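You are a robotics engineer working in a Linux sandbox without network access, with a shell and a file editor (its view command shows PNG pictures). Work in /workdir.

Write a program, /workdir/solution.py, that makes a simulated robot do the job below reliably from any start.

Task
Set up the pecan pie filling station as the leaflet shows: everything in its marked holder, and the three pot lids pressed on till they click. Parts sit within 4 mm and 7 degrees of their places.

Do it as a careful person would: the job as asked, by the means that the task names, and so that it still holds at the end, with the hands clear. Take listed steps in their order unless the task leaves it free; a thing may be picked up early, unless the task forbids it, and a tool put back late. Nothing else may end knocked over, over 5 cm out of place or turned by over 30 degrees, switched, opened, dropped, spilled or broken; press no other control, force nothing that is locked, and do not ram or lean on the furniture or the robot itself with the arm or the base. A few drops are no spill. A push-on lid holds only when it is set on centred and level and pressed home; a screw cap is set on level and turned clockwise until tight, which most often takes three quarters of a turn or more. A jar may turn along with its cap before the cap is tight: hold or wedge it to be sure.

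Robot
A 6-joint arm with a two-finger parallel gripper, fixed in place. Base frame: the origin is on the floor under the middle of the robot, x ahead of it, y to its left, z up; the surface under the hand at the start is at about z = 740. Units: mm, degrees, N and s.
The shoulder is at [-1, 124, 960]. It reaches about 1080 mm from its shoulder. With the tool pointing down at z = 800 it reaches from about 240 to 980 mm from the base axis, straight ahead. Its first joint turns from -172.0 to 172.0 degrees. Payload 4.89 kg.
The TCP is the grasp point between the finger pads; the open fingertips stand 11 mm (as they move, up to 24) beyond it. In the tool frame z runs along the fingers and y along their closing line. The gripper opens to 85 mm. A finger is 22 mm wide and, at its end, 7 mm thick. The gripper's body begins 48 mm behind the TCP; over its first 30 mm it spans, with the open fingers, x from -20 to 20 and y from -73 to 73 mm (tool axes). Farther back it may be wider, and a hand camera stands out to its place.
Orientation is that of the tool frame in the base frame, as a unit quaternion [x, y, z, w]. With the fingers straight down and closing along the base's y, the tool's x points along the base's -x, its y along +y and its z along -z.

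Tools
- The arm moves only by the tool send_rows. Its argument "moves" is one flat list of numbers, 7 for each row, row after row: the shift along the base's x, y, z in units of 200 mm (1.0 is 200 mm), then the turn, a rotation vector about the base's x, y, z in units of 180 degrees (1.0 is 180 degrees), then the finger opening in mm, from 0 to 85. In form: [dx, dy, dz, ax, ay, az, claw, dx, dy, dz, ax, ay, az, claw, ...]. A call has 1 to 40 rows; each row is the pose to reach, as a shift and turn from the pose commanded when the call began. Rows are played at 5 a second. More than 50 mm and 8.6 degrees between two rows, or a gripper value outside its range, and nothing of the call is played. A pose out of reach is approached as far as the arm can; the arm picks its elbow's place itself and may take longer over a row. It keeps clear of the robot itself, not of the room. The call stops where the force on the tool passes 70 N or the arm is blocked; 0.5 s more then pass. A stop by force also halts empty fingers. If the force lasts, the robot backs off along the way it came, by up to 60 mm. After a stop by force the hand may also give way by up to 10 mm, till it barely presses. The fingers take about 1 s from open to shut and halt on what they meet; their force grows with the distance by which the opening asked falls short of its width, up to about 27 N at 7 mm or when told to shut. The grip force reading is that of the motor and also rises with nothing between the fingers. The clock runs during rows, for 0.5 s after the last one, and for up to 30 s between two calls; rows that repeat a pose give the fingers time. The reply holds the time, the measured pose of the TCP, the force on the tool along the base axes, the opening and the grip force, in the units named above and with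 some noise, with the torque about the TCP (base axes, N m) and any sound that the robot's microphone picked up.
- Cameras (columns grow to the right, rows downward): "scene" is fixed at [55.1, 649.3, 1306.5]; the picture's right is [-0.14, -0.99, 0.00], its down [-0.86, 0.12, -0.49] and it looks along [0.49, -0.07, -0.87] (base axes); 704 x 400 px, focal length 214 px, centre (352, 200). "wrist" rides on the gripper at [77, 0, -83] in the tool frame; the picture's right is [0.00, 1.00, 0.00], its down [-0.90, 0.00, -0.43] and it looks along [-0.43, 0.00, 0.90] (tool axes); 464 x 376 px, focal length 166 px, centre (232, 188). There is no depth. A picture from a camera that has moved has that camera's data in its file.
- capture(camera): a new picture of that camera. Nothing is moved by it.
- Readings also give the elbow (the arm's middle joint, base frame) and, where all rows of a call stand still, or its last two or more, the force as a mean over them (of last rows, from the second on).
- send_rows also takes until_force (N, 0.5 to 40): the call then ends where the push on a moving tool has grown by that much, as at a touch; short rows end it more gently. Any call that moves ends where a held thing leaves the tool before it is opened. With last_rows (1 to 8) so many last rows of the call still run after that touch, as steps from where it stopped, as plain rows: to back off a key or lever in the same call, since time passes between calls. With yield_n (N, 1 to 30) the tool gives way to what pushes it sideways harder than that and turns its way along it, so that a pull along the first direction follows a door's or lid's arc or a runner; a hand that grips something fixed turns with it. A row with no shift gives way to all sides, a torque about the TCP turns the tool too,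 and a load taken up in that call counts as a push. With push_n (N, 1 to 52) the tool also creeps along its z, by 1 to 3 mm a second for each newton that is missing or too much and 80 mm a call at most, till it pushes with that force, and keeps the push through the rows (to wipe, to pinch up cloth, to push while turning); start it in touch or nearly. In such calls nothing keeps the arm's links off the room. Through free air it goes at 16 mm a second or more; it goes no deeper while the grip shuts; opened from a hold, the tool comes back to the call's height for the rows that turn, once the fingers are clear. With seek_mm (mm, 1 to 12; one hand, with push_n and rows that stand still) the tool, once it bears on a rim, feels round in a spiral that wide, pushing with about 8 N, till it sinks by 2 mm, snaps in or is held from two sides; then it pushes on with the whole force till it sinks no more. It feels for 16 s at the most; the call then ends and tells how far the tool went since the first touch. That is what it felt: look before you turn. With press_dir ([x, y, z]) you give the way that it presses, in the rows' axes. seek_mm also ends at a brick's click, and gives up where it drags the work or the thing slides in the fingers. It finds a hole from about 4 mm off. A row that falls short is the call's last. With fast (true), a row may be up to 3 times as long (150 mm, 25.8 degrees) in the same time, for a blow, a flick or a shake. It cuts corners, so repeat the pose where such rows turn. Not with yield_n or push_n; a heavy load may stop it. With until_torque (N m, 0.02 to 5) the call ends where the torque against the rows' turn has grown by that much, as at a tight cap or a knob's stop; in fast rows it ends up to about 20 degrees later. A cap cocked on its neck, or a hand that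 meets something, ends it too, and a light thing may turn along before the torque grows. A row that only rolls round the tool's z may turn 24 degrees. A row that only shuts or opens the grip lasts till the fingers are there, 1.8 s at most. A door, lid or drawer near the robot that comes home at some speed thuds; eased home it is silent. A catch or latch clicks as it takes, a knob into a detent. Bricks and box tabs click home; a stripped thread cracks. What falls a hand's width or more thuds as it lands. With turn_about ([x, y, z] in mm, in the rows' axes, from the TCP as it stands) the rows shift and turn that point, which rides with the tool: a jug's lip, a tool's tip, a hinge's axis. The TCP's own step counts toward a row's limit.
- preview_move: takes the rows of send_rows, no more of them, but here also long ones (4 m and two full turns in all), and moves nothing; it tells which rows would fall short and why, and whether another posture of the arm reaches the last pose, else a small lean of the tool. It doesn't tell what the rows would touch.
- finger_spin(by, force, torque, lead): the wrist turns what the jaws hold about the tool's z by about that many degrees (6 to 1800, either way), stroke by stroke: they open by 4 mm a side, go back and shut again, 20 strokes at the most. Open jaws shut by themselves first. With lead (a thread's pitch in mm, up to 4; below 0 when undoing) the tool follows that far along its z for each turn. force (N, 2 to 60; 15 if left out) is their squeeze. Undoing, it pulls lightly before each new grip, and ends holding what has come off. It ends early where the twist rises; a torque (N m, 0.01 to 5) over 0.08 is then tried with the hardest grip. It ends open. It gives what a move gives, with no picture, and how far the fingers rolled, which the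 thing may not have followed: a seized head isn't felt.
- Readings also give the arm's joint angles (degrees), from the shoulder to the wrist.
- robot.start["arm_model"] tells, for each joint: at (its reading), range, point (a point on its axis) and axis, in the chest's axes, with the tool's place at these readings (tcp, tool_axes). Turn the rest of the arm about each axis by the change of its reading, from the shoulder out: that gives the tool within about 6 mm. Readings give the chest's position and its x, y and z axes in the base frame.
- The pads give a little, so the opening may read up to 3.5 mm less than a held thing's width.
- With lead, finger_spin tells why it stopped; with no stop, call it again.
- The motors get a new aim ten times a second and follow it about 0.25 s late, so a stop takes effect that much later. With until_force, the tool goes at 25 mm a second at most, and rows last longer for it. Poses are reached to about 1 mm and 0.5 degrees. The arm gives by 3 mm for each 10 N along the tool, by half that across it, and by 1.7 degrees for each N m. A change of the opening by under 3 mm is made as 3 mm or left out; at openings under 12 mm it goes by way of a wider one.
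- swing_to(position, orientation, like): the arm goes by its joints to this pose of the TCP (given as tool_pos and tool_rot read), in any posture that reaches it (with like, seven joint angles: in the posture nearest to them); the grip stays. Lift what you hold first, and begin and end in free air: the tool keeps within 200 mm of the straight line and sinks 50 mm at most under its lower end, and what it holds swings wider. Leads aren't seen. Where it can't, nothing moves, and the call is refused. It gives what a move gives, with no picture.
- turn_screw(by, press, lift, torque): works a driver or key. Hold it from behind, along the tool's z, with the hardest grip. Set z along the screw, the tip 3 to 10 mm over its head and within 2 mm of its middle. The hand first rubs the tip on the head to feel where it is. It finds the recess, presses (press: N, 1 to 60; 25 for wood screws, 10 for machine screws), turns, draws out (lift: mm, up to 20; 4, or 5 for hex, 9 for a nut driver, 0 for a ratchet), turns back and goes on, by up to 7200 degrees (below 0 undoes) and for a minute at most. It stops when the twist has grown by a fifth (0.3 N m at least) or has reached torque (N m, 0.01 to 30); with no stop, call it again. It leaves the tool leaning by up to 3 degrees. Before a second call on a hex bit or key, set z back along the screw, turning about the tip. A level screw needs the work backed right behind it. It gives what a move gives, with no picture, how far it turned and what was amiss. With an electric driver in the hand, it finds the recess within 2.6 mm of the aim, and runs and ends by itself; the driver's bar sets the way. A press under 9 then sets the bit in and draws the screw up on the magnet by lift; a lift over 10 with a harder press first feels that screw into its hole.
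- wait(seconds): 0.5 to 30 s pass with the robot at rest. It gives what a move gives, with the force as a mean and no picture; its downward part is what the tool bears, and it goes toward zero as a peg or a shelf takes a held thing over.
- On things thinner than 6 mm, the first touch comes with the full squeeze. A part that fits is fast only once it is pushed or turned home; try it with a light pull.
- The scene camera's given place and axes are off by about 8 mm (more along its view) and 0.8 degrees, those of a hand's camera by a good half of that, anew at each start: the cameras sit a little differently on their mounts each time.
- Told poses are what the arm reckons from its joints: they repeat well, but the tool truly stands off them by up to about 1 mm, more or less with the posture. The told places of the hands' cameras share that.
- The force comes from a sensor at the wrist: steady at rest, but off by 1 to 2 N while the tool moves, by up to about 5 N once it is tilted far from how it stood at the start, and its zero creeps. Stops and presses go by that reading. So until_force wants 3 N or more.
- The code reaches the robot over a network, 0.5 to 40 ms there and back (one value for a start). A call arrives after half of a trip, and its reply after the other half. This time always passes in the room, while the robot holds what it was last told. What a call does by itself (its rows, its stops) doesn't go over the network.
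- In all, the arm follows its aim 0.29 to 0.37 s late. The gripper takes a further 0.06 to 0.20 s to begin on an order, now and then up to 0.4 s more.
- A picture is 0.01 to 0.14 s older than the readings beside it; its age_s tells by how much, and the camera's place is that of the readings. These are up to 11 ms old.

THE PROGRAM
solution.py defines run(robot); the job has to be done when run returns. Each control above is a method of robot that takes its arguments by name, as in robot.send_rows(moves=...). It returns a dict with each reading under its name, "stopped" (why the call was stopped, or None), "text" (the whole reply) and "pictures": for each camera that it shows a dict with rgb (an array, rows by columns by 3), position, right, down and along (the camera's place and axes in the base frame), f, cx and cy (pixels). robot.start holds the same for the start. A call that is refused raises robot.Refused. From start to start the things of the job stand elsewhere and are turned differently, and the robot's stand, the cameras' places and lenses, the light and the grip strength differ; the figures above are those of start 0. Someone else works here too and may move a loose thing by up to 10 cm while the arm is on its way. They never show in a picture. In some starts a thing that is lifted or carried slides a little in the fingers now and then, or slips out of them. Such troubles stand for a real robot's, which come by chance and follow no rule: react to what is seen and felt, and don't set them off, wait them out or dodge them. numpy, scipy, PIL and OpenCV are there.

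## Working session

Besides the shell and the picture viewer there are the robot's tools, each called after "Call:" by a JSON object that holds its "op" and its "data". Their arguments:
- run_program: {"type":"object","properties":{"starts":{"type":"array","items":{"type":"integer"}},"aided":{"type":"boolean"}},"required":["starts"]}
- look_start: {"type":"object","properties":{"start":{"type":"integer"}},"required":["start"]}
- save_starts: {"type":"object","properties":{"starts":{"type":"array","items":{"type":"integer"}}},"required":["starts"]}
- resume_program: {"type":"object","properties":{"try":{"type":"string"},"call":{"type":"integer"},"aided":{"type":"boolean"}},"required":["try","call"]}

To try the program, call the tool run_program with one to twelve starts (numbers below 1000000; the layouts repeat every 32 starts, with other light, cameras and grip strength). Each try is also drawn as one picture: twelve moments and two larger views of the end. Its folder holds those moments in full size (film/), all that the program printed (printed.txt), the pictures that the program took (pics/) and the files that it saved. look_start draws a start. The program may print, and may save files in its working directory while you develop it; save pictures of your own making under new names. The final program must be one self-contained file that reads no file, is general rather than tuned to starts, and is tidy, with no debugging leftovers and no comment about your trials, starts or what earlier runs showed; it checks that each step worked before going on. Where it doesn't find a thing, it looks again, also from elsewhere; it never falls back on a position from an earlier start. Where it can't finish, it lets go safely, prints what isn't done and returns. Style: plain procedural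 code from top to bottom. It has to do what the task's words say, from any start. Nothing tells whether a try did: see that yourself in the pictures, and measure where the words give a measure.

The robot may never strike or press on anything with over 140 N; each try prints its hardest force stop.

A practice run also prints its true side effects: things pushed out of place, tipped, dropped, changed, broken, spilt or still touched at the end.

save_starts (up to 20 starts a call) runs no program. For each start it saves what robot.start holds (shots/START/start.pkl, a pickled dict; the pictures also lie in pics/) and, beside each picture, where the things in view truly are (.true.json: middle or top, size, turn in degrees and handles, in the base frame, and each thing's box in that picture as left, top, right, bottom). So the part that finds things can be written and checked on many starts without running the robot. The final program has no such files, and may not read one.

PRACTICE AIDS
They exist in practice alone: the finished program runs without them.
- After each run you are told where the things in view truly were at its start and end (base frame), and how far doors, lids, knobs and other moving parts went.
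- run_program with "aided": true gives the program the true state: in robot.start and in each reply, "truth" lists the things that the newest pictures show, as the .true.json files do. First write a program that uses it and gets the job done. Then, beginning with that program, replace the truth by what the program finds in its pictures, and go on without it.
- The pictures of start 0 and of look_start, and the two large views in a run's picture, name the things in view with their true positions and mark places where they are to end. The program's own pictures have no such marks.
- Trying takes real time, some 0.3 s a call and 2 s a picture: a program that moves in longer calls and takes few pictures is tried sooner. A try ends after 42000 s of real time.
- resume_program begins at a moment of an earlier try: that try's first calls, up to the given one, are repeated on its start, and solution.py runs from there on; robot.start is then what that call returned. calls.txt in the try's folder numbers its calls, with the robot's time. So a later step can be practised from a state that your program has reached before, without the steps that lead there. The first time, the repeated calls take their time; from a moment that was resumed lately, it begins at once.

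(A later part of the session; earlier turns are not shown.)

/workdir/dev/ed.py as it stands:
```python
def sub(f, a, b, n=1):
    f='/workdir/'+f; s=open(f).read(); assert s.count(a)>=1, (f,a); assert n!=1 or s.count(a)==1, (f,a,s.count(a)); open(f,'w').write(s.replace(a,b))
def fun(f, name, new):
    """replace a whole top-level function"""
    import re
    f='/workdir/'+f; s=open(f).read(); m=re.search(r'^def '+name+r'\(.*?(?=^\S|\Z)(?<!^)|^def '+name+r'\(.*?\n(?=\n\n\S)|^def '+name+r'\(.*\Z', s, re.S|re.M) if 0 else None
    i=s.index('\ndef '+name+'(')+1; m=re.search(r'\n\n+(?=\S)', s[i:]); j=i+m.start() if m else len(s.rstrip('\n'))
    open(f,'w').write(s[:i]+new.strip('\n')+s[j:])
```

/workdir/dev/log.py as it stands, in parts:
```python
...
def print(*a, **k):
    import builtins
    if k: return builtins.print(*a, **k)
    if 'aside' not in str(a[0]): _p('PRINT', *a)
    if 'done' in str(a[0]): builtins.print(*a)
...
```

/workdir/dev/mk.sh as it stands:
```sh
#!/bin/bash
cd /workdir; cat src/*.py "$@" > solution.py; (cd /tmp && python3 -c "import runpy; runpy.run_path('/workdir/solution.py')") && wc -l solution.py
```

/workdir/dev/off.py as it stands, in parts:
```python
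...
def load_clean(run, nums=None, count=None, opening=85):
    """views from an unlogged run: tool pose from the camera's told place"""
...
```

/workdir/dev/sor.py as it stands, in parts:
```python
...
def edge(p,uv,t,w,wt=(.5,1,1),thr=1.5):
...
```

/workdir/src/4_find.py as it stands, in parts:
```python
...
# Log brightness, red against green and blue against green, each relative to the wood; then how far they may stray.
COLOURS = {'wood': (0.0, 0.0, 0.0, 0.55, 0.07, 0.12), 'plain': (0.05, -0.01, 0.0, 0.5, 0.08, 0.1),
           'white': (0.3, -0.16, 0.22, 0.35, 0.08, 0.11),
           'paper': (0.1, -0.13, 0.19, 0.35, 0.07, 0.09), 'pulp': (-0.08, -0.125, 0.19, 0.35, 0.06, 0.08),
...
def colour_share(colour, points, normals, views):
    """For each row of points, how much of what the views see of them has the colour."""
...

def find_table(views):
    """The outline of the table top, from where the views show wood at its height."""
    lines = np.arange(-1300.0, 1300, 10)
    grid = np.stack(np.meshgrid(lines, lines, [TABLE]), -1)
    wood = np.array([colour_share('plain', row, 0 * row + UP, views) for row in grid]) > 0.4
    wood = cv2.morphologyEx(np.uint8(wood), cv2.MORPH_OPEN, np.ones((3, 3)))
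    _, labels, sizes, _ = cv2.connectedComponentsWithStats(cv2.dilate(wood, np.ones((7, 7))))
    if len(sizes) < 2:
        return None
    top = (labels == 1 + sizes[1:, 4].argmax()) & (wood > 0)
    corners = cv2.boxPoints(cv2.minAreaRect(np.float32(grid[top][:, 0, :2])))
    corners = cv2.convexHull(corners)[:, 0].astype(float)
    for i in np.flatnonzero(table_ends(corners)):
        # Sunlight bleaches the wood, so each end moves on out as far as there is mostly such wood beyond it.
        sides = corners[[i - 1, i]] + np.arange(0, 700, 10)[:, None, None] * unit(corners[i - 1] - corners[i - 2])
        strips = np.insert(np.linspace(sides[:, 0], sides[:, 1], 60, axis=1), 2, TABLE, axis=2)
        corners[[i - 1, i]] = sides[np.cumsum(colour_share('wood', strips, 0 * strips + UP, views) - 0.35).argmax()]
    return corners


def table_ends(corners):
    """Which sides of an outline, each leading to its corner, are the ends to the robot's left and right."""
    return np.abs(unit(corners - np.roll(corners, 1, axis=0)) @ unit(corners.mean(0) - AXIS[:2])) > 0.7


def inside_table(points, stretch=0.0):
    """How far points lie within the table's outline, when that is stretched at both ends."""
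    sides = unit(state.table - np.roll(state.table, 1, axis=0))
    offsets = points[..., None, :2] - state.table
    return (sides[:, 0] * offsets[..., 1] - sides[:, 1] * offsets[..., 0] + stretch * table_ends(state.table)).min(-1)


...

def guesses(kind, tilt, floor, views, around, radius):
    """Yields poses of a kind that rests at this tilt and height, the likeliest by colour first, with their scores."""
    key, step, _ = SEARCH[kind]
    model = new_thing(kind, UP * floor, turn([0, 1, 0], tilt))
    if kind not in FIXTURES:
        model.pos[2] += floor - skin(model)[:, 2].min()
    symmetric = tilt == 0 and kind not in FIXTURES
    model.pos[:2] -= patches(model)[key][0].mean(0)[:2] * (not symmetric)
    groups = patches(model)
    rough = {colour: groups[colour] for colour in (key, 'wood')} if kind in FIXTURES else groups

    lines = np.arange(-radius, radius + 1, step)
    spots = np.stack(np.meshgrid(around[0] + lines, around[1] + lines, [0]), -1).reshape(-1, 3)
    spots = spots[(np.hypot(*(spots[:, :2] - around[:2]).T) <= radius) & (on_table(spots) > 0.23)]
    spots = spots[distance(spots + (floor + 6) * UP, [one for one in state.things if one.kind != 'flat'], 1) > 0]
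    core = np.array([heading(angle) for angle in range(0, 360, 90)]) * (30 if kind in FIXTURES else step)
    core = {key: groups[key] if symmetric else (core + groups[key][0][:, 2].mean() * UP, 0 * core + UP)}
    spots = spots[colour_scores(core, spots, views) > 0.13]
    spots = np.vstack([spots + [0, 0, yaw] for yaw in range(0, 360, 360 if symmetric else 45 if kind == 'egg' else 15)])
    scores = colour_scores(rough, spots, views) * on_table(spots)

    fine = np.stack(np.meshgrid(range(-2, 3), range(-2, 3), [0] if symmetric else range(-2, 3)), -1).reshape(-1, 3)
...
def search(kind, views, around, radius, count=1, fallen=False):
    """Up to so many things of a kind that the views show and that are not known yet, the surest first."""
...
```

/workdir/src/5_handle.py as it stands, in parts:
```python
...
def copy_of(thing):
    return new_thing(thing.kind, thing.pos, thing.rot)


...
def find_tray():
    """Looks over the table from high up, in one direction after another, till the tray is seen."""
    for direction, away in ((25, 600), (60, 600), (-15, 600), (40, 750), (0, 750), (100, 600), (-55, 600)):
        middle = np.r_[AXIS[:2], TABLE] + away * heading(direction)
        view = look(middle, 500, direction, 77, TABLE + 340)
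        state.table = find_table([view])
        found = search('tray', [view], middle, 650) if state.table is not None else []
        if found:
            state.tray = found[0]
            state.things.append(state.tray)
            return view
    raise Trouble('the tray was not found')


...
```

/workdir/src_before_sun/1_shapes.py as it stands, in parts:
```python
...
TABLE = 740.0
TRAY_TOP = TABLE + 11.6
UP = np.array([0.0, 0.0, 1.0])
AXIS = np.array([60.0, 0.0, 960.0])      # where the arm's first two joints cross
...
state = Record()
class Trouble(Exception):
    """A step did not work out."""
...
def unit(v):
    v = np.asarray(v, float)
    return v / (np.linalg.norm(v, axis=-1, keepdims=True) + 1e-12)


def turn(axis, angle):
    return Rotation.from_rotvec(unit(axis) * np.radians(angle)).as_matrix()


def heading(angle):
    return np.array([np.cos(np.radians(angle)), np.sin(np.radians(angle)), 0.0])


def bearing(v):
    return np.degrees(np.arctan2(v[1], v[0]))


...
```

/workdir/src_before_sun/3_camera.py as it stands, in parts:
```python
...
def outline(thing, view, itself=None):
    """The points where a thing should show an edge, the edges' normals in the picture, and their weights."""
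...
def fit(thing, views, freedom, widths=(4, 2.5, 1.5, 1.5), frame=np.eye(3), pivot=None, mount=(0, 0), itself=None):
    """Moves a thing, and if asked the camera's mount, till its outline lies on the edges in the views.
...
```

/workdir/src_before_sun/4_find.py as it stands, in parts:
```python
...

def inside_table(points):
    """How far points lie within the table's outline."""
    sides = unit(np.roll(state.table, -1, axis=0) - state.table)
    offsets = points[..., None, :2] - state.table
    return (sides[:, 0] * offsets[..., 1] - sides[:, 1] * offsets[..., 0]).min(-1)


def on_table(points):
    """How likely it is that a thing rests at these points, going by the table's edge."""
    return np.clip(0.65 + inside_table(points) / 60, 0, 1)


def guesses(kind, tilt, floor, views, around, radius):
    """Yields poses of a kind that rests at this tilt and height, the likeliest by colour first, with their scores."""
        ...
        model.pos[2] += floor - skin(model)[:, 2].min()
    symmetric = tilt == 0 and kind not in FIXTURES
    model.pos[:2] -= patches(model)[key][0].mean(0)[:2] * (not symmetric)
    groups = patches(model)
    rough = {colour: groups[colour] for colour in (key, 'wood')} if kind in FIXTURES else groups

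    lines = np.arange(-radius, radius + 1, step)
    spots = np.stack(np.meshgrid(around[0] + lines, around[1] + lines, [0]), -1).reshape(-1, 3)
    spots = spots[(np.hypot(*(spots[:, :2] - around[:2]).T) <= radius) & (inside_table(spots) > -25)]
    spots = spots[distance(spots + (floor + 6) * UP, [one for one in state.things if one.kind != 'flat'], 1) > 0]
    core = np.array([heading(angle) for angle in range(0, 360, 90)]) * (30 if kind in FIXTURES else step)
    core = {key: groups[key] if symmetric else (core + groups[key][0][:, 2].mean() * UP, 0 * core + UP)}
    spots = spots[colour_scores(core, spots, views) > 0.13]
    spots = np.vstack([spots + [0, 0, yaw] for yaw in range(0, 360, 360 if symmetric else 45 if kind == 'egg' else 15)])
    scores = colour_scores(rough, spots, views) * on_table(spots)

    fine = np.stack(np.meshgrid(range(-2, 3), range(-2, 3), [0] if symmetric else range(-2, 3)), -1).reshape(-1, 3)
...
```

View /workdir/view/a.png

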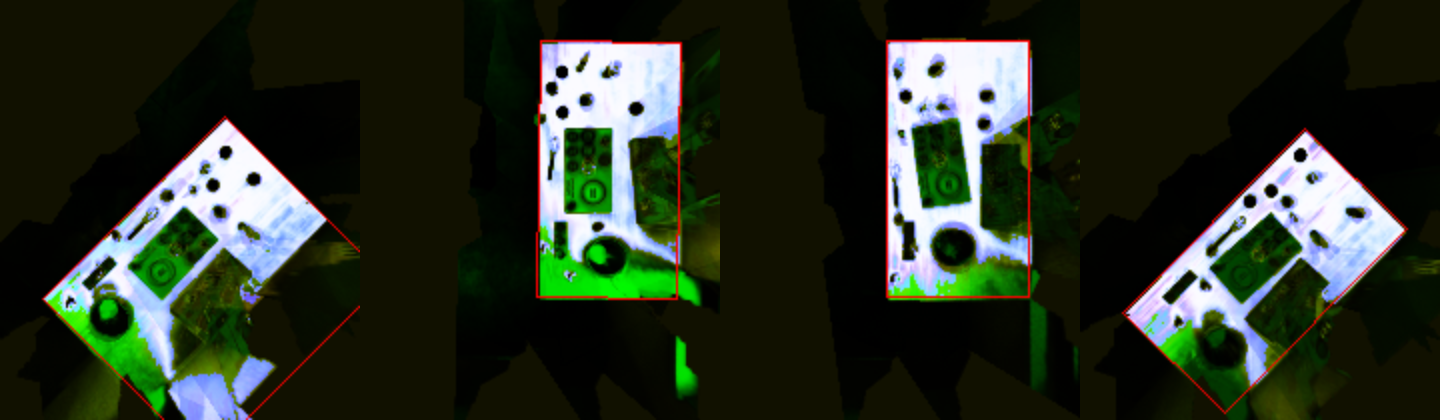

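```bash
cd /workdir; cat > /tmp/e.py <<'EOF'
exec(open('/workdir/dev/ed.py').read())
fun('src/4_find.py', 'find_table', '''
def find_table(views):
    """The table's corners: where a rectangle of its size covers the most of what looks like wood at its height."""
    lines = np.arange(-1500.0, 1501, 10)
    grid = np.stack(np.meshgrid(lines, lines, [TABLE]), -1)
    wood = np.float32([colour_share('wood', row, 0 * row + UP, views) for row in grid])
    window, options = tuple(side // 10 + 1 for side in TABLE_SIZE), []
    for angle in np.arange(0, 180, 0.5):
        spin = cv2.getRotationMatrix2D((150, 150), angle, 1)
        _, share, _, middle = cv2.minMaxLoc(cv2.blur(cv2.warpAffine(wood, spin, wood.shape), window))
        options.append((share, angle, lines[list(middle)]))
    _, angle, middle = max(options, key=lambda option: option[0])
    return (middle + np.array([(-1, -1), (1, -1), (1, 1), (-1, 1)]) * TABLE_SIZE / 2) @ turn(UP, angle)[:2, :2].T
''')
s = open('/workdir/src/4_find.py').read(); i = s.index('def table_ends'); j = s.index('def guesses')
open('/workdir/src/4_find.py', 'w').write(s[:i] + '''def inside_table(points):
    """How far points lie within the table's outline."""
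    sides = unit(np.roll(state.table, -1, axis=0) - state.table)
    offsets = points[..., None, :2] - state.table
    return (sides[:, 0] * offsets[..., 1] - sides[:, 1] * offsets[..., 0]).min(-1)


def on_table(points):
    """How likely it is that a thing rests at these points, going by the table's edge."""
    return np.clip(0.65 + inside_table(points) / 60, 0, 1)


''' + s[j:])
sub('src/4_find.py', "(on_table(spots) > 0.23)", "(inside_table(spots) > -25)")
sub('src/4_find.py', " 'plain': (0.05, -0.01, 0.0, 0.5, 0.08, 0.1),\n           'white'", " 'white'")
sub('src/1_shapes.py', "TRAY_TOP = ", "TABLE_SIZE = (1280, 700)\nTRAY_TOP = ")
sub('src/5_handle.py', "middle, 650) if state.table is not None else []", "middle, 650)")
EOF
python /tmp/e.py; awk 'length > 120 {print FILENAME": "FNR}' src/*.py; sed -n 1,22p src/4_find.py
cat > dev/x7.py <<'EOF'
exec(open('/workdir/dev/off.py').read())
for run in sys.argv[1:]:
    V = load_clean('/workdir/runs/' + run, count=11); state.tool = V[-1].tool
    t0 = time.time(); state.table = find_table(V[:1]); print(time.time() - t0, state.table.round().tolist(), find_table(V[:7]).round().tolist())
    tray = search('tray', V[:1], np.r_[AXIS[:2], TABLE] + 600 * heading(25), 650)[0]; print(tray.pos, bearing(tray.rot[:, 0]), tray.merit)
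    for m in ([0] * 6, [0, 0, 8, 0, 0, 0], [0, 0, -8, 0, 0, 0]):
      for widths in ((6, 4, 3, 2, 1.5, 1.5), (10, 8, 6, 4, 3, 2, 1.5, 1.5)):
        state.mount = np.array(m, float); state.tray = copy_of(tray); state.things = [state.tray]; t0 = time.time()
        r = fit(state.tray, V[:7], [5, 5, 0.2, 0, 0, 2], widths, mount=(6, 1)); print(run, m[2], len(widths), np.round(r, 2), state.mount, state.tray.pos, round(bearing(state.tray.rot[:, 0]), 2), round(time.time() - t0, 1))
EOF
python dev/x7.py 032_start1048 032_start1033 032_start1045
```

```text
# ---------------------------------------------------------------- finding a model by its colours

# Log brightness, red against green and blue against green, each relative to the wood; then how far they may stray.
COLOURS = {'wood': (0.0, 0.0, 0.0, 0.55, 0.07, 0.12), 'white': (0.3, -0.16, 0.22, 0.35, 0.08, 0.11),
           'paper': (0.1, -0.13, 0.19, 0.35, 0.07, 0.09), 'pulp': (-0.08, -0.125, 0.19, 0.35, 0.06, 0.08),
           'steel': (-0.1, -0.17, 0.28, 0.6, 0.07, 0.09), 'wire': (-0.15, -0.05, 0.08, 0.5, 0.08, 0.12),
           'collar': (-0.2, -0.12, 0.2, 0.55, 0.09, 0.13),
           'grey': (-0.45, -0.15, 0.25, 0.4, 0.07, 0.1), 'black': (-1.05, -0.11, 0.22, 0.65, 0.11, 0.14),
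           'red': (-0.3, 0.62, 0.17, 0.5, 0.28, 0.18), 'orange': (-0.65, 0.34, -0.15, 0.45, 0.16, 0.22),
           'yellow': (-0.5, 0.07, -0.7, 0.5, 0.15, 0.4), 'green': (-0.7, -0.42, -0.07, 0.5, 0.22, 0.22),
           'blue': (-0.7, -0.33, 0.58, 0.5, 0.19, 0.22), 'brown': (-1.0, 0.0, 0.15, 0.5, 0.1, 0.12),
           'shell': (-0.15, 0.16, -0.12, 0.45, 0.09, 0.14), 'amber': (-0.55, 0.33, -0.33, 0.5, 0.16, 0.22),
           'syrup': (-1.0, 0.07, 0.04, 0.5, 0.13, 0.2), 'cream': (0.0, -0.02, 0.04, 0.35, 0.11, 0.17),
           'cap': (0.3, -0.16, 0.22, 0.35, 0.09, 0.12), 'sugar': (0.0, 0.05, -0.12, 0.25, 0.07, 0.1),
           'pecans': (-0.7, 0.3, 0.0, 0.45, 0.17, 0.18), 'chocolate': (-0.95, 0.07, 0.18, 0.5, 0.13, 0.15)}
SUNLIT = {'wood': [(0.27, -0.1, 0.05, 0.2, 0.1, 0.12), (0.45, -0.11, 0.1, 0.15, 0.08, 0.1),
                   (0.56, -0.19, 0.24, 0.22, 0.08, 0.15)],
          'shell': [(0.12, 0.09, -0.1, 0.15, 0.07, 0.12)], 'red': [(0.0, 0.36, 0.22, 0.3, 0.17, 0.13)]}

# For each kind: its telling colour, the step of the search, and the tilts at which it can rest.
SEARCH = {'tray': ('white', 14, (0,)), 'leaflet': ('paper', 20, (0,)), 'flat': ('pulp', 10, (0,)),
          'bowl': ('steel', 12, (0,)), 'egg': ('shell', 8, (98, 0)), 'whisk': ('black', 7, (86,)),
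0.18189406394958496 [[1040.0, -590.0], [1040.0, 690.0], [340.0, 690.0], [340.0, -590.0]] [[1040.0, -590.0], [1040.0, 690.0], [340.0, 690.0], [340.0, -590.0]]
[594.     9.55 751.6 ] -98.69440190287325 0.2864037363512461
032_start1048 0 6 [   0.57 3054.91    0.46] [-8.14 12.05  3.94  0.77  1.26  0.11] [600.84  16.5  751.58] -98.27 0.5
032_start1048 0 8 [   0.85 3064.19    0.32] [-1.06  2.14  8.25 -0.35  0.32 -0.39] [601.73  17.31 751.67] -98.11 0.7
032_start1048 8 6 [   0.85 3064.19    0.32] [-1.06  2.15  8.26 -0.35  0.32 -0.39] [601.73  17.31 751.66] -98.11 0.5
032_start1048 8 8 [   0.85 3064.19    0.32] [-1.06  2.15  8.26 -0.35  0.32 -0.39] [601.73  17.31 751.66] -98.11 0.7
032_start1048 -8 6 [   0.56 3030.43    0.46] [-9.33 11.77  3.27  0.73  1.39  0.1 ] [600.91  16.36 751.59] -98.22 0.5
032_start1048 -8 8 [   0.56 3039.27    0.46] [-8.43 12.08  3.7   0.76  1.3   0.12] [600.84  16.51 751.59] -98.27 0.6
0.18476176261901855 [[1139.0, 259.0], [283.0, 1210.0], [-237.0, 742.0], [619.0, -209.0]] [[1124.0, 290.0], [219.0, 1195.0], [-276.0, 700.0], [629.0, -205.0]]
[355.01 459.09 751.6 ] -46.006706164529795 0.34334750823214377
032_start1033 0 6 [   0.85 3058.4     0.32] [-1.41  5.08  2.49  0.13 -0.46  0.15] [362.95 457.5  751.58] -46.42 0.5
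032_start1033 0 8 [   0.85 3058.4     0.32] [-1.4   5.08  2.49  0.13 -0.46  0.15] [362.95 457.5  751.58] -46.42 0.6
032_start1033 8 6 [   0.85 3058.4     0.32] [-1.41  5.1   2.51  0.14 -0.46  0.15] [362.96 457.5  751.57] -46.42 0.5
032_start1033 8 8 [   0.85 3058.4     0.32] [-1.4   5.09  2.51  0.14 -0.46  0.15] [362.95 457.5  751.57] -46.42 0.6
032_start1033 -8 6 [   0.85 3058.4     0.32] [-1.41  5.07  2.48  0.13 -0.46  0.15] [362.95 457.5  751.58] -46.42 0.5
032_start1033 -8 8 [   0.85 3058.4     0.32] [-1.41  5.07  2.48  0.13 -0.46  0.15] [362.95 457.5  751.58] -46.42 0.7
0.17975807189941406 [[1100.0, -600.0], [1100.0, 680.0], [400.0, 680.0], [400.0, -600.0]] [[1100.0, -590.0], [1100.0, 690.0], [400.0, 690.0], [400.0, -590.0]]
[636.52  53.45 751.6 ] -89.86103673070097 0.28149392207363344
032_start1045 0 6 [   0.76 3089.86    0.4 ] [-3.62  0.15 -9.49 -0.15  0.4   0.37] [635.02  49.77 751.64] -90.07 0.5
032_start1045 0 8 [   0.76 3089.85    0.4 ] [-3.61  0.14 -9.49 -0.15  0.4   0.37] [635.02  49.77 751.64] -90.07 0.6
032_start1045 8 6 [   0.65 3083.95    0.44] [ 1.51 -2.22 -7.57 -0.39 -0.21  0.29] [634.15  49.81 751.6 ] -90.17 0.4
032_start1045 8 8 [   0.76 3090.86    0.4 ] [-3.63  0.17 -9.48 -0.15  0.4   0.37] [635.02  49.77 751.63] -90.07 0.6
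032_start1045 -8 6 [   0.76 3089.86    0.4 ] [-3.61  0.13 -9.51 -0.15  0.4   0.37] [635.02  49.77 751.65] -90.07 0.4
032_start1045 -8 8 [   0.76 3089.85    0.4 ] [-3.62  0.14 -9.51 -0.15  0.4   0.37] [635.02  49.77 751.65] -90.07 0.6
```

```bash
cd /workdir; cat > /tmp/e.py <<'EOF'
exec(open('/workdir/dev/ed.py').read())
fun('src/5_handle.py', 'calibrate', '''
def calibrate(views):
    """Fits the tray and the camera's mount together, from several guesses of how deep the camera sits."""
    tray, mount, results = state.tray, state.mount, []
    for deeper, coarse in product((0, 8, -8), ((), (10, 8))):
        trial, state.mount = copy_of(tray), mount + [0, 0, deeper, 0, 0, 0]
        share = fit(trial, views, [5, 5, 0.2, 0, 0, 2], coarse + (6, 4, 3, 2, 1.5, 1.5), mount=(6, 1), itself=tray)[0]
        results.append((round(share, 2), trial.pos, trial.rot, state.mount))
    share, tray.pos, tray.rot, state.mount = max(results, key=lambda result: result[0])
    if share < 0.5:
        raise Trouble('the pictures of the tray do not agree')
''')
EOF
python /tmp/e.py; awk 'length > 120 {print FILENAME": "FNR}' src/*.py; timeout 575 python dev/det2.py runs/032_* runs/031_* runs/027_*
```

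```text
032_start1024 [700.0, 1280.0] 
032_start1027 [700.0, 1280.0] chocolate d1 m0.24 tilt 0/0; whisk d1 m0.39 tilt 86/86
032_start1030 [700.0, 1280.0] 
032_start1033 [700.0, 1280.0] lid d4 m0.77 tilt 0/0; sugar d5 m0.35 tilt 0/0; flat d1 m0.23 tilt 0/0
032_start1036 [700.0, 1280.0] lid d4 m0.41 tilt 0/0; whisk d2 m0.39 tilt 86/86
032_start1039 [700.0, 1280.0] pecans d2 m0.24 tilt 0/0; egg d3 m0.70 tilt 13/98
032_start1042 [700.0, 1280.0] 
032_start1043 [700.0, 1280.0] 
032_start1045 [700.0, 1280.0] pecans d0 m0.23 tilt 0/0; flat d1 m0.21 tilt 0/0; egg d2 m0.18 tilt 113/98
032_start1048 [700.0, 1280.0] 
032_start1051 [700.0, 1280.0] 
032_start1054 [700.0, 1280.0] flat d7 m0.24 tilt 0/0
031_start25 [700.0, 1280.0] 
031_start26 [700.0, 1280.0] 
031_start27 [700.0, 1280.0] 
031_start28 [700.0, 1280.0] 
031_start29 [700.0, 1280.0] 
031_start30 [700.0, 1280.0] 
031_start31 [700.0, 1280.0] 
031_start47 [700.0, 1280.0] 
027_start13 [700.0, 1280.0] 
027_start14 [700.0, 1280.0] 
027_start16 [700.0, 1280.0] 
027_start17 [700.0, 1280.0] 
027_start18 [700.0, 1280.0] 
027_start21 [700.0, 1280.0] pecans d8 m0.19 tilt 0/0
027_start22 [700.0, 1280.0] 
027_start23 [700.0, 1280.0] flat MISSING
```

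```bash
cd /workdir; echo "PATIENCE = 2500" >> dev/log.py; dev/mk.sh dev/log.py; cat dev/t.py
```

```text
1562 solution.py
"""short digest of traces: t.py runs..."""
import sys,re
for r in sys.argv[1:]:
    L=open(r+'/trace.txt').read().split('\n'); print('=====',r, L[-2][:12])
    for i,l in enumerate(L):
        if ('!!' in l and "None ['heard: snap']" not in l) or 'PRINT' in l or ' search ' in l or 'find_again' in l or ('False' in l and 'try_step' not in l and 'sits_well egg' not in l) or 'touched' in l: print(l[:200])
        elif ' in hand ' in l:
            n=[float(x) for x in re.findall(r'-?\d+\.\d*',l.split('in hand')[1].split('width')[0])]
            if n[0]<.5 or max(map(abs,n[1:4]))>5 or max(map(abs,n[4:7]))>3: print(l[:200])
    e=[]
    for i,l in enumerate(L):
        m=re.search(r'sits_well egg (\d) (\w+)',l)
        if m:
            q=re.search(r'tilt ([\d.]+) az.*?(?:tilt (\d+)\])?\s*(\(.*)?$',L[i-1])
            if q: e.append(f"{m[1]}:{q[1]}({q[2]}){'' if m[2]=='False' else '*'}")
    print('eggs',' '.join(e))
```

Call:
{"op": "run_program", "data": {"starts": [1045,2021,2061,2077,2032,2067,2090,2006], "aided": true}}

```text
start 1045: the program ran to its end; ended at 1159 s after 808 calls; force stops 0; side effects: none; picture: runs/038_start1045/film.png
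truly, at the start (base frame, mm): filling station tray middle [635.0, 50.0, 763.0], turned -90.0 degrees; small mixing bowl middle [688.0, 465.0, 778.0], turned -125.0 degrees; brown egg middle [556.0, 577.0, 759.0], turned 91.0 degrees; brown egg middle [421.0, 436.0, 759.0], turned 6.0 degrees; brown egg middle [681.0, 328.0, 759.0], turned 96.0 degrees; sugar pot middle [727.0, -438.0, 782.0], turned 121.0 degrees; pecan pot middle [456.0, -345.0, 782.0], turned 140.0 degrees; chocolate chip pot middle [611.0, -299.0, 782.0], turned 96.0 degrees; corn syrup bottle middle [406.0, -212.0, 807.0], turned 65.0 degrees; bourbon bottle middle [591.0, -463.0, 796.0], turned -148.0 degrees; short whisk middle [457.0, -16.0, 759.0], turned -81.0 degrees; pot lid middle [873.0, -262.0, 747.0], turned -153.0 degrees; pot lid middle [505.0, -243.0, 747.0], turned -89.0 degrees; pot lid middle [502.0, -443.0, 747.0], turned -44.0 degrees; egg flat middle [495.0, 400.0, 749.0], turned -90.0 degrees
truly, at the end (base frame, mm): filling station tray middle [635.0, 50.0, 763.0], turned -90.0 degrees; small mixing bowl middle [658.0, 161.0, 789.0], turned -126.0 degrees; brown egg middle [557.0, -47.0, 779.0], turned -51.0 degrees; brown egg middle [554.0, 30.0, 779.0], turned 68.0 degrees; brown egg middle [555.0, -119.0, 779.0], turned -122.0 degrees; sugar pot middle [630.0, 32.0, 793.0], turned -164.0 degrees; pecan pot middle [630.0, -46.0, 793.0], turned 156.0 degrees; chocolate chip pot middle [630.0, -121.0, 793.0], turned 111.0 degrees; corn syrup bottle middle [713.0, 0.0, 818.0], turned 65.0 degrees; bourbon bottle middle [712.0, -90.0, 807.0], turned -148.0 degrees; short whisk middle [547.0, 228.0, 865.0], turned -30.0 degrees; pot lid middle [630.0, -121.0, 834.0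], turned -153.0 degrees; pot lid middle [630.0, 32.0, 834.0], turned -14.0 degrees; pot lid middle [630.0, -46.0, 834.0], turned -43.0 degrees
done

start 2021: the program ran to its end; ended at 1070 s after 780 calls; force stops 0; side effects: none; picture: runs/038_start2021/film.png
truly, at the start (base frame, mm): filling station tray middle [539.0, 414.0, 763.0], turned -43.0 degrees; small mixing bowl middle [294.0, 816.0, 778.0], turned -169.0 degrees; brown egg middle [61.0, 712.0, 760.0], turned -138.0 degrees; brown egg middle [108.0, 612.0, 760.0], turned 135.0 degrees; brown egg middle [276.0, 635.0, 760.0], turned -162.0 degrees; sugar pot middle [897.0, -35.0, 782.0], turned 109.0 degrees; pecan pot middle [977.0, 208.0, 782.0], turned 44.0 degrees; chocolate chip pot middle [807.0, 77.0, 782.0], turned 10.0 degrees; corn syrup bottle middle [788.0, 207.0, 807.0], turned 49.0 degrees; bourbon bottle middle [656.0, 166.0, 796.0], turned -176.0 degrees; short whisk middle [375.0, 310.0, 759.0], turned -44.0 degrees; pot lid middle [549.0, 147.0, 747.0], turned -68.0 degrees; pot lid middle [719.0, 19.0, 747.0], turned 130.0 degrees; pot lid middle [799.0, -76.0, 747.0], turned -95.0 degrees; egg flat middle [210.0, 562.0, 749.0], turned -45.0 degrees
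truly, at the end (base frame, mm): filling station tray middle [539.0, 414.0, 763.0], turned -43.0 degrees; small mixing bowl middle [473.0, 506.0, 789.0], turned -168.0 degrees; brown egg middle [557.0, 290.0, 779.0], turned 31.0 degrees; brown egg middle [499.0, 341.0, 779.0], turned 112.0 degrees; brown egg middle [611.0, 236.0, 779.0], turned 93.0 degrees; sugar pot middle [549.0, 398.0, 793.0], turned 19.0 degrees; pecan pot middle [604.0, 345.0, 793.0], turned 74.0 degrees; chocolate chip pot middle [662.0, 293.0, 793.0], turned 40.0 degrees; corn syrup bottle middle [629.0, 437.0, 818.0], turned 49.0 degrees; bourbon bottle middle [694.0, 376.0, 807.0], turned -176.0 degrees; short whisk middle [349.0, 470.0, 865.0], turned 0.0 degrees; pot lid middle [549.0, 398.0, 834.0], turned -173.0 degrees; pot lid middle [604.0, 345.0, 834.0], turned 145.0 degrees; pot lid middle [662.0, 293.0, 834.0], turned -95.0 degrees
done

start 2061: the program ran to its end; ended at 1134 s after 798 calls; force stops 0; side effects: none; picture: runs/038_start2061/film.png
truly, at the start (base frame, mm): filling station tray middle [529.0, 465.0, 763.0], turned -48.0 degrees; small mixing bowl middle [305.0, 780.0, 778.0], turned 84.0 degrees; brown egg middle [123.0, 702.0, 759.0], turned 38.0 degrees; brown egg middle [291.0, 512.0, 760.0], turned 145.0 degrees; brown egg middle [42.0, 613.0, 760.0], turned -158.0 degrees; sugar pot middle [980.0, 214.0, 782.0], turned -113.0 degrees; pecan pot middle [847.0, 61.0, 782.0], turned 37.0 degrees; chocolate chip pot middle [879.0, 180.0, 782.0], turned 34.0 degrees; corn syrup bottle middle [664.0, 155.0, 807.0], turned -68.0 degrees; bourbon bottle middle [750.0, 291.0, 796.0], turned 109.0 degrees; short whisk middle [390.0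, 324.0, 759.0], turned -49.0 degrees; pot lid middle [709.0, -3.0, 747.0], turned -113.0 degrees; pot lid middle [897.0, 358.0, 747.0], turned -4.0 degrees; pot lid middle [540.0, 185.0, 747.0], turned 150.0 degrees
truly, at the end (base frame, mm): filling station tray middle [529.0, 465.0, 763.0], turned -48.0 degrees; small mixing bowl middle [474.0, 563.0, 789.0], turned 84.0 degrees; brown egg middle [483.0, 397.0, 779.0], turned 111.0 degrees; brown egg middle [533.0, 338.0, 779.0], turned 81.0 degrees; brown egg middle [586.0, 283.0, 779.0], turned 133.0 degrees; sugar pot middle [538.0, 448.0, 793.0], turned 142.0 degrees; pecan pot middle [588.0, 391.0, 793.0], turned 37.0 degrees; chocolate chip pot middle [640.0, 333.0, 793.0], turned 49.0 degrees; corn syrup bottle middle [621.0, 479.0, 818.0], turned -68.0 degrees; bourbon bottle middle [680.0, 413.0, 807.0], turned 109.0 degrees; short whisk middle [345.0, 539.0, 865.0], turned 17.0 degrees; pot lid middle [538.0, 448.0, 834.0], turned -38.0 degrees; pot lid middle [588.0, 391.0, 834.0], turned -19.0 degrees; pot lid middle [640.0, 333.0, 834.0], turned 150.0 degrees
done

start 2077: the program ran to its end; ended at 1235 s after 902 calls; force stops 0; side effects: none; picture: runs/038_start2077/film.png
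truly, at the start (base frame, mm): filling station tray middle [343.0, 484.0, 763.0], turned -45.0 degrees; small mixing bowl middle [190.0, 825.0, 778.0], turned -132.0 degrees; brown egg middle [-37.0, 803.0, 759.0], turned 114.0 degrees; brown egg middle [45.0, 472.0, 759.0], turned -62.0 degrees; brown egg middle [-93.0, 616.0, 760.0], turned 12.0 degrees; sugar pot middle [684.0, 9.0, 782.0], turned 122.0 degrees; pecan pot middle [499.0, 258.0, 782.0], turned 58.0 degrees; chocolate chip pot middle [723.0, 222.0, 782.0], turned 156.0 degrees; corn syrup bottle middle [660.0, 327.0, 807.0], turned 130.0 degrees; bourbon bottle middle [512.0, 132.0, 796.0], turned -65.0 degrees; short whisk middle [280.0, 318.0, 759.0], turned -45.0 degrees; pot lid middle [606.0, 174.0, 747.0], turned 10.0 degrees; pot lid middle [430.0, 173.0, 747.0], turned 129.0 degrees; pot lid middle [574.0, 65.0, 747.0], turned 1.0 degrees
truly, at the end (base frame, mm): filling station tray middle [343.0, 484.0, 763.0], turned -45.0 degrees; small mixing bowl middle [282.0, 580.0, 789.0], turned -133.0 degrees; brown egg middle [357.0, 360.0, 779.0], turned -7.0 degrees; brown egg middle [406.0, 305.0, 779.0], turned 54.0 degrees; brown egg middle [301.0, 414.0, 779.0], turned 46.0 degrees; sugar pot middle [352.0, 469.0, 793.0], turned -178.0 degrees; pecan pot middle [407.0, 415.0, 793.0], turned 58.0 degrees; chocolate chip pot middle [462.0, 360.0, 793.0], turned 156.0 degrees; corn syrup bottle middle [434.0, 504.0, 818.0], turned 130.0 degrees; bourbon bottle middle [497.0, 440.0, 807.0], turned -65.0 degrees; short whisk middle [155.0, 547.0, 865.0], turned 30.0 degrees; pot lid middle [352.0, 469.0, 834.0], turned 10.0 degrees; pot lid middle [462.0, 360.0, 834.0], turned 108.0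 degrees; pot lid middle [407.0, 415.0, 834.0], turned -13.0 degrees
done

start 2032: the program ran to its end; ended at 1126 s after 820 calls; force stops 0; side effects: none; picture: runs/038_start2032/film.png
truly, at the start (base frame, mm): filling station tray middle [365.0, 482.0, 763.0], turned -54.0 degrees; small mixing bowl middle [171.0, 826.0, 778.0], turned 84.0 degrees; brown egg middle [-59.0, 636.0, 761.0], turned 105.0 degrees; brown egg middle [121.0, 453.0, 759.0], turned 70.0 degrees; brown egg middle [-126.0, 727.0, 760.0], turned -73.0 degrees; sugar pot middle [672.0, 354.0, 782.0], turned 8.0 degrees; pecan pot middle [567.0, 160.0, 782.0], turned 32.0 degrees; chocolate chip pot middle [631.0, 54.0, 782.0], turned -145.0 degrees; corn syrup bottle middle [482.0, 46.0, 807.0], turned -8.0 degrees; bourbon bottle middle [771.0, 281.0, 796.0], turned 82.0 degrees; short whisk middle [219.0, 333.0, 759.0], turned -47.0 degrees; pot lid middle [398.0, 140.0, 747.0], turned 159.0 degrees; pot lid middle [596.0, 258.0, 747.0], turned -138.0 degrees; pot lid middle [698.0, 248.0, 747.0], turned 50.0 degrees
truly, at the end (base frame, mm): filling station tray middle [365.0, 482.0, 763.0], turned -54.0 degrees; small mixing bowl middle [317.0, 586.0, 789.0], turned 83.0 degrees; brown egg middle [311.0, 418.0, 779.0], turned 90.0 degrees; brown egg middle [356.0, 356.0, 779.0], turned -28.0 degrees; brown egg middle [403.0, 297.0, 779.0], turned 163.0 degrees; sugar pot middle [372.0, 466.0, 793.0], turned 68.0 degrees; pecan pot middle [417.0, 403.0, 793.0], turned 32.0 degrees; chocolate chip pot middle [461.0, 340.0, 793.0], turned -145.0 degrees; corn syrup bottle middle [458.0, 487.0, 818.0], turned -8.0 degrees; bourbon bottle middle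 [510.0, 415.0, 807.0], turned 82.0 degrees; short whisk middle [190.0, 575.0, 865.0], turned 30.0 degrees; pot lid middle [372.0, 466.0, 834.0], turned -141.0 degrees; pot lid middle [417.0, 403.0, 834.0], turned -138.0 degrees; pot lid middle [461.0, 340.0, 834.0], turned 50.0 degrees
done

start 2067: the program ran to its end; ended at 1519 s after 1043 calls; force stops 0; side effects: none; picture: runs/038_start2067/film.png
truly, at the start (base frame, mm): filling station tray middle [478.0, 456.0, 763.0], turned 142.0 degrees; small mixing bowl middle [247.0, 763.0, 778.0], turned 153.0 degrees; brown egg middle [95.0, 729.0, 760.0], turned -20.0 degrees; brown egg middle [92.0, 545.0, 759.0], turned -144.0 degrees; brown egg middle [232.0, 465.0, 759.0], turned 81.0 degrees; sugar pot middle [876.0, 311.0, 782.0], turned -88.0 degrees; pecan pot middle [752.0, 192.0, 782.0], turned -101.0 degrees; chocolate chip pot middle [717.0, -83.0, 782.0], turned -79.0 degrees; corn syrup bottle middle [704.0, 259.0, 807.0], turned -138.0 degrees; bourbon bottle middle [649.0, 85.0, 796.0], turned -92.0 degrees; short whisk middle [339.0, 309.0, 759.0], turned -48.0 degrees; pot lid middle [614.0, 166.0, 747.0], turned 168.0 degrees; pot lid middle [750.0, 19.0, 747.0], turned 64.0 degrees; pot lid middle [619.0, 2.0, 747.0], turned 85.0 degrees; leaflet middle [701.0, 645.0, 873.0], turned -41.0 degrees
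truly, at the end (base frame, mm): filling station tray middle [478.0, 456.0, 763.0], turned 141.0 degrees; small mixing bowl middle [552.0, 371.0, 789.0], turned 153.0 degrees; brown egg middle [512.0, 532.0, 779.0], turned -172.0 degrees; brown egg middle [396.0, 626.0, 779.0], turned 110.0 degrees; brown egg middle [452.0, 576.0, 779.0], turned -86.0 degrees; sugar pot middle [467.0, 472.0, 793.0], turned -43.0 degrees; pecan pot middle [406.0, 518.0, 793.0], turned -71.0 degrees; chocolate chip pot middle [346.0, 568.0, 793.0], turned -64.0 degrees; corn syrup bottle middle [390.0, 425.0, 818.0], turned -138.0 degrees; bourbon bottle middle [321.0, 482.0, 807.0], turned -92.0 degrees; short whisk middle [673.0, 414.0, 865.0], turned 120.0 degrees; pot lid middle [467.0, 472.0, 834.0], turned 64.0 degrees; pot lid middle [346.0, 568.0, 834.0], turned 64.0 degrees; pot lid middle [406.0, 518.0, 834.0], turned 85.0 degrees
done

start 2090: the program ran to its end; ended at 903 s after 623 calls; force stops 0; side effects: none; picture: runs/038_start2090/film.png
truly, at the start (base frame, mm): filling station tray middle [446.0, 386.0, 763.0], turned -49.0 degrees; small mixing bowl middle [277.0, 784.0, 778.0], turned 41.0 degrees; brown egg middle [164.0, 633.0, 759.0], turned 47.0 degrees; brown egg middle [-23.0, 752.0, 759.0], turned -81.0 degrees; brown egg middle [219.0, 427.0, 760.0], turned 93.0 degrees; sugar pot middle [552.0, 30.0, 782.0], turned -46.0 degrees; pecan pot middle [755.0, -25.0, 782.0], turned 129.0 degrees; chocolate chip pot middle [865.0, 56.0, 782.0], turned 14.0 degrees; corn syrup bottle middle [810.0, 206.0, 807.0], turned -166.0 degrees; bourbon bottle middle [743.0, 277.0, 796.0], turned -75.0 degrees; short whisk middle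 [284.0, 273.0, 759.0], turned -40.0 degrees; pot lid middle [656.0, 214.0, 747.0], turned 116.0 degrees; pot lid middle [682.0, 70.0, 747.0], turned -171.0 degrees; pot lid middle [701.0, -107.0, 747.0], turned -86.0 degrees; leaflet middle [607.0, 581.0, 873.0], turned -47.0 degrees
truly, at the end (base frame, mm): filling station tray middle [446.0, 386.0, 763.0], turned -49.0 degrees; small mixing bowl middle [392.0, 483.0, 789.0], turned 40.0 degrees; brown egg middle [499.0, 201.0, 779.0], turned 84.0 degrees; brown egg middle [451.0, 263.0, 779.0], turned 84.0 degrees; brown egg middle [397.0, 317.0, 779.0], turned 58.0 degrees; sugar pot middle [456.0, 369.0, 793.0], turned 29.0 degrees; pecan pot middle [505.0, 310.0, 793.0], turned 129.0 degrees; chocolate chip pot middle [556.0, 253.0, 793.0], turned 29.0 degrees; corn syrup bottle middle [538.0, 399.0, 818.0], turned -166.0 degrees; bourbon bottle middle [597.0, 332.0, 807.0], turned -76.0 degrees; short whisk middle [264.0, 462.0, 865.0], turned 15.0 degrees; pot lid middle [556.0, 253.0, 834.0], turned 113.0 degrees; pot lid middle [456.0, 369.0, 834.0], turned -95.0 degrees; pot lid middle [505.0, 310.0, 834.0], turned -86.0 degrees; leaflet middle [607.0, 581.0, 873.0], turned -47.0 degrees
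done

start 2006: the program ran to its end; ended at 929 s after 663 calls; force stops 0; side effects: none; picture: runs/038_start2006/film.png
truly, at the start (base frame, mm): filling station tray middle [473.0, 441.0, 763.0], turned -47.0 degrees; small mixing bowl middle [336.0, 798.0, 778.0], turned 168.0 degrees; brown egg middle [168.0, 724.0, 759.0], turned -152.0 degrees; brown egg middle [44.0, 526.0, 759.0], turned -12.0 degrees; brown egg middle [292.0, 424.0, 759.0], turned 105.0 degrees; sugar pot middle [796.0, 82.0, 782.0], turned 102.0 degrees; pecan pot middle [757.0, 315.0, 782.0], turned 133.0 degrees; chocolate chip pot middle [716.0, -42.0, 782.0], turned 17.0 degrees; corn syrup bottle middle [644.0, 211.0, 807.0], turned 151.0 degrees; bourbon bottle middle [860.0, 312.0, 796.0], turned -101.0 degrees; short whisk middle [366.0, 271.0, 759.0], turned -43.0 degrees; pot lid middle [505.0, 137.0, 747.0], turned 111.0 degrees; pot lid middle [635.0, 110.0, 747.0], turned 141.0 degrees; pot lid middle [616.0, 12.0, 747.0], turned 124.0 degrees; egg flat middle [103.0, 598.0, 749.0], turned -45.0 degrees
truly, at the end (base frame, mm): filling station tray middle [473.0, 441.0, 763.0], turned -47.0 degrees; small mixing bowl middle [414.0, 540.0, 789.0], turned 167.0 degrees; brown egg middle [532.0, 258.0, 779.0], turned -28.0 degrees; brown egg middle [481.0, 316.0, 779.0], turned -10.0 degrees; brown egg middle [424.0, 372.0, 779.0], turned 44.0 degrees; sugar pot middle [481.0, 426.0, 793.0], turned 177.0 degrees; pecan pot middle [534.0, 368.0, 793.0], turned 133.0 degrees; chocolate chip pot middle [586.0, 312.0, 793.0], turned 17.0 degrees; corn syrup bottle middle [565.0, 458.0, 818.0], turned 151.0 degrees; bourbon bottle middle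 [625.0, 391.0, 807.0], turned -101.0 degrees; short whisk middle [287.0, 512.0, 865.0], turned 18.0 degrees; pot lid middle [481.0, 426.0, 834.0], turned -174.0 degrees; pot lid middle [534.0, 368.0, 834.0], turned 139.0 degrees; pot lid middle [586.0, 312.0, 834.0], turned 124.0 degrees
done
```

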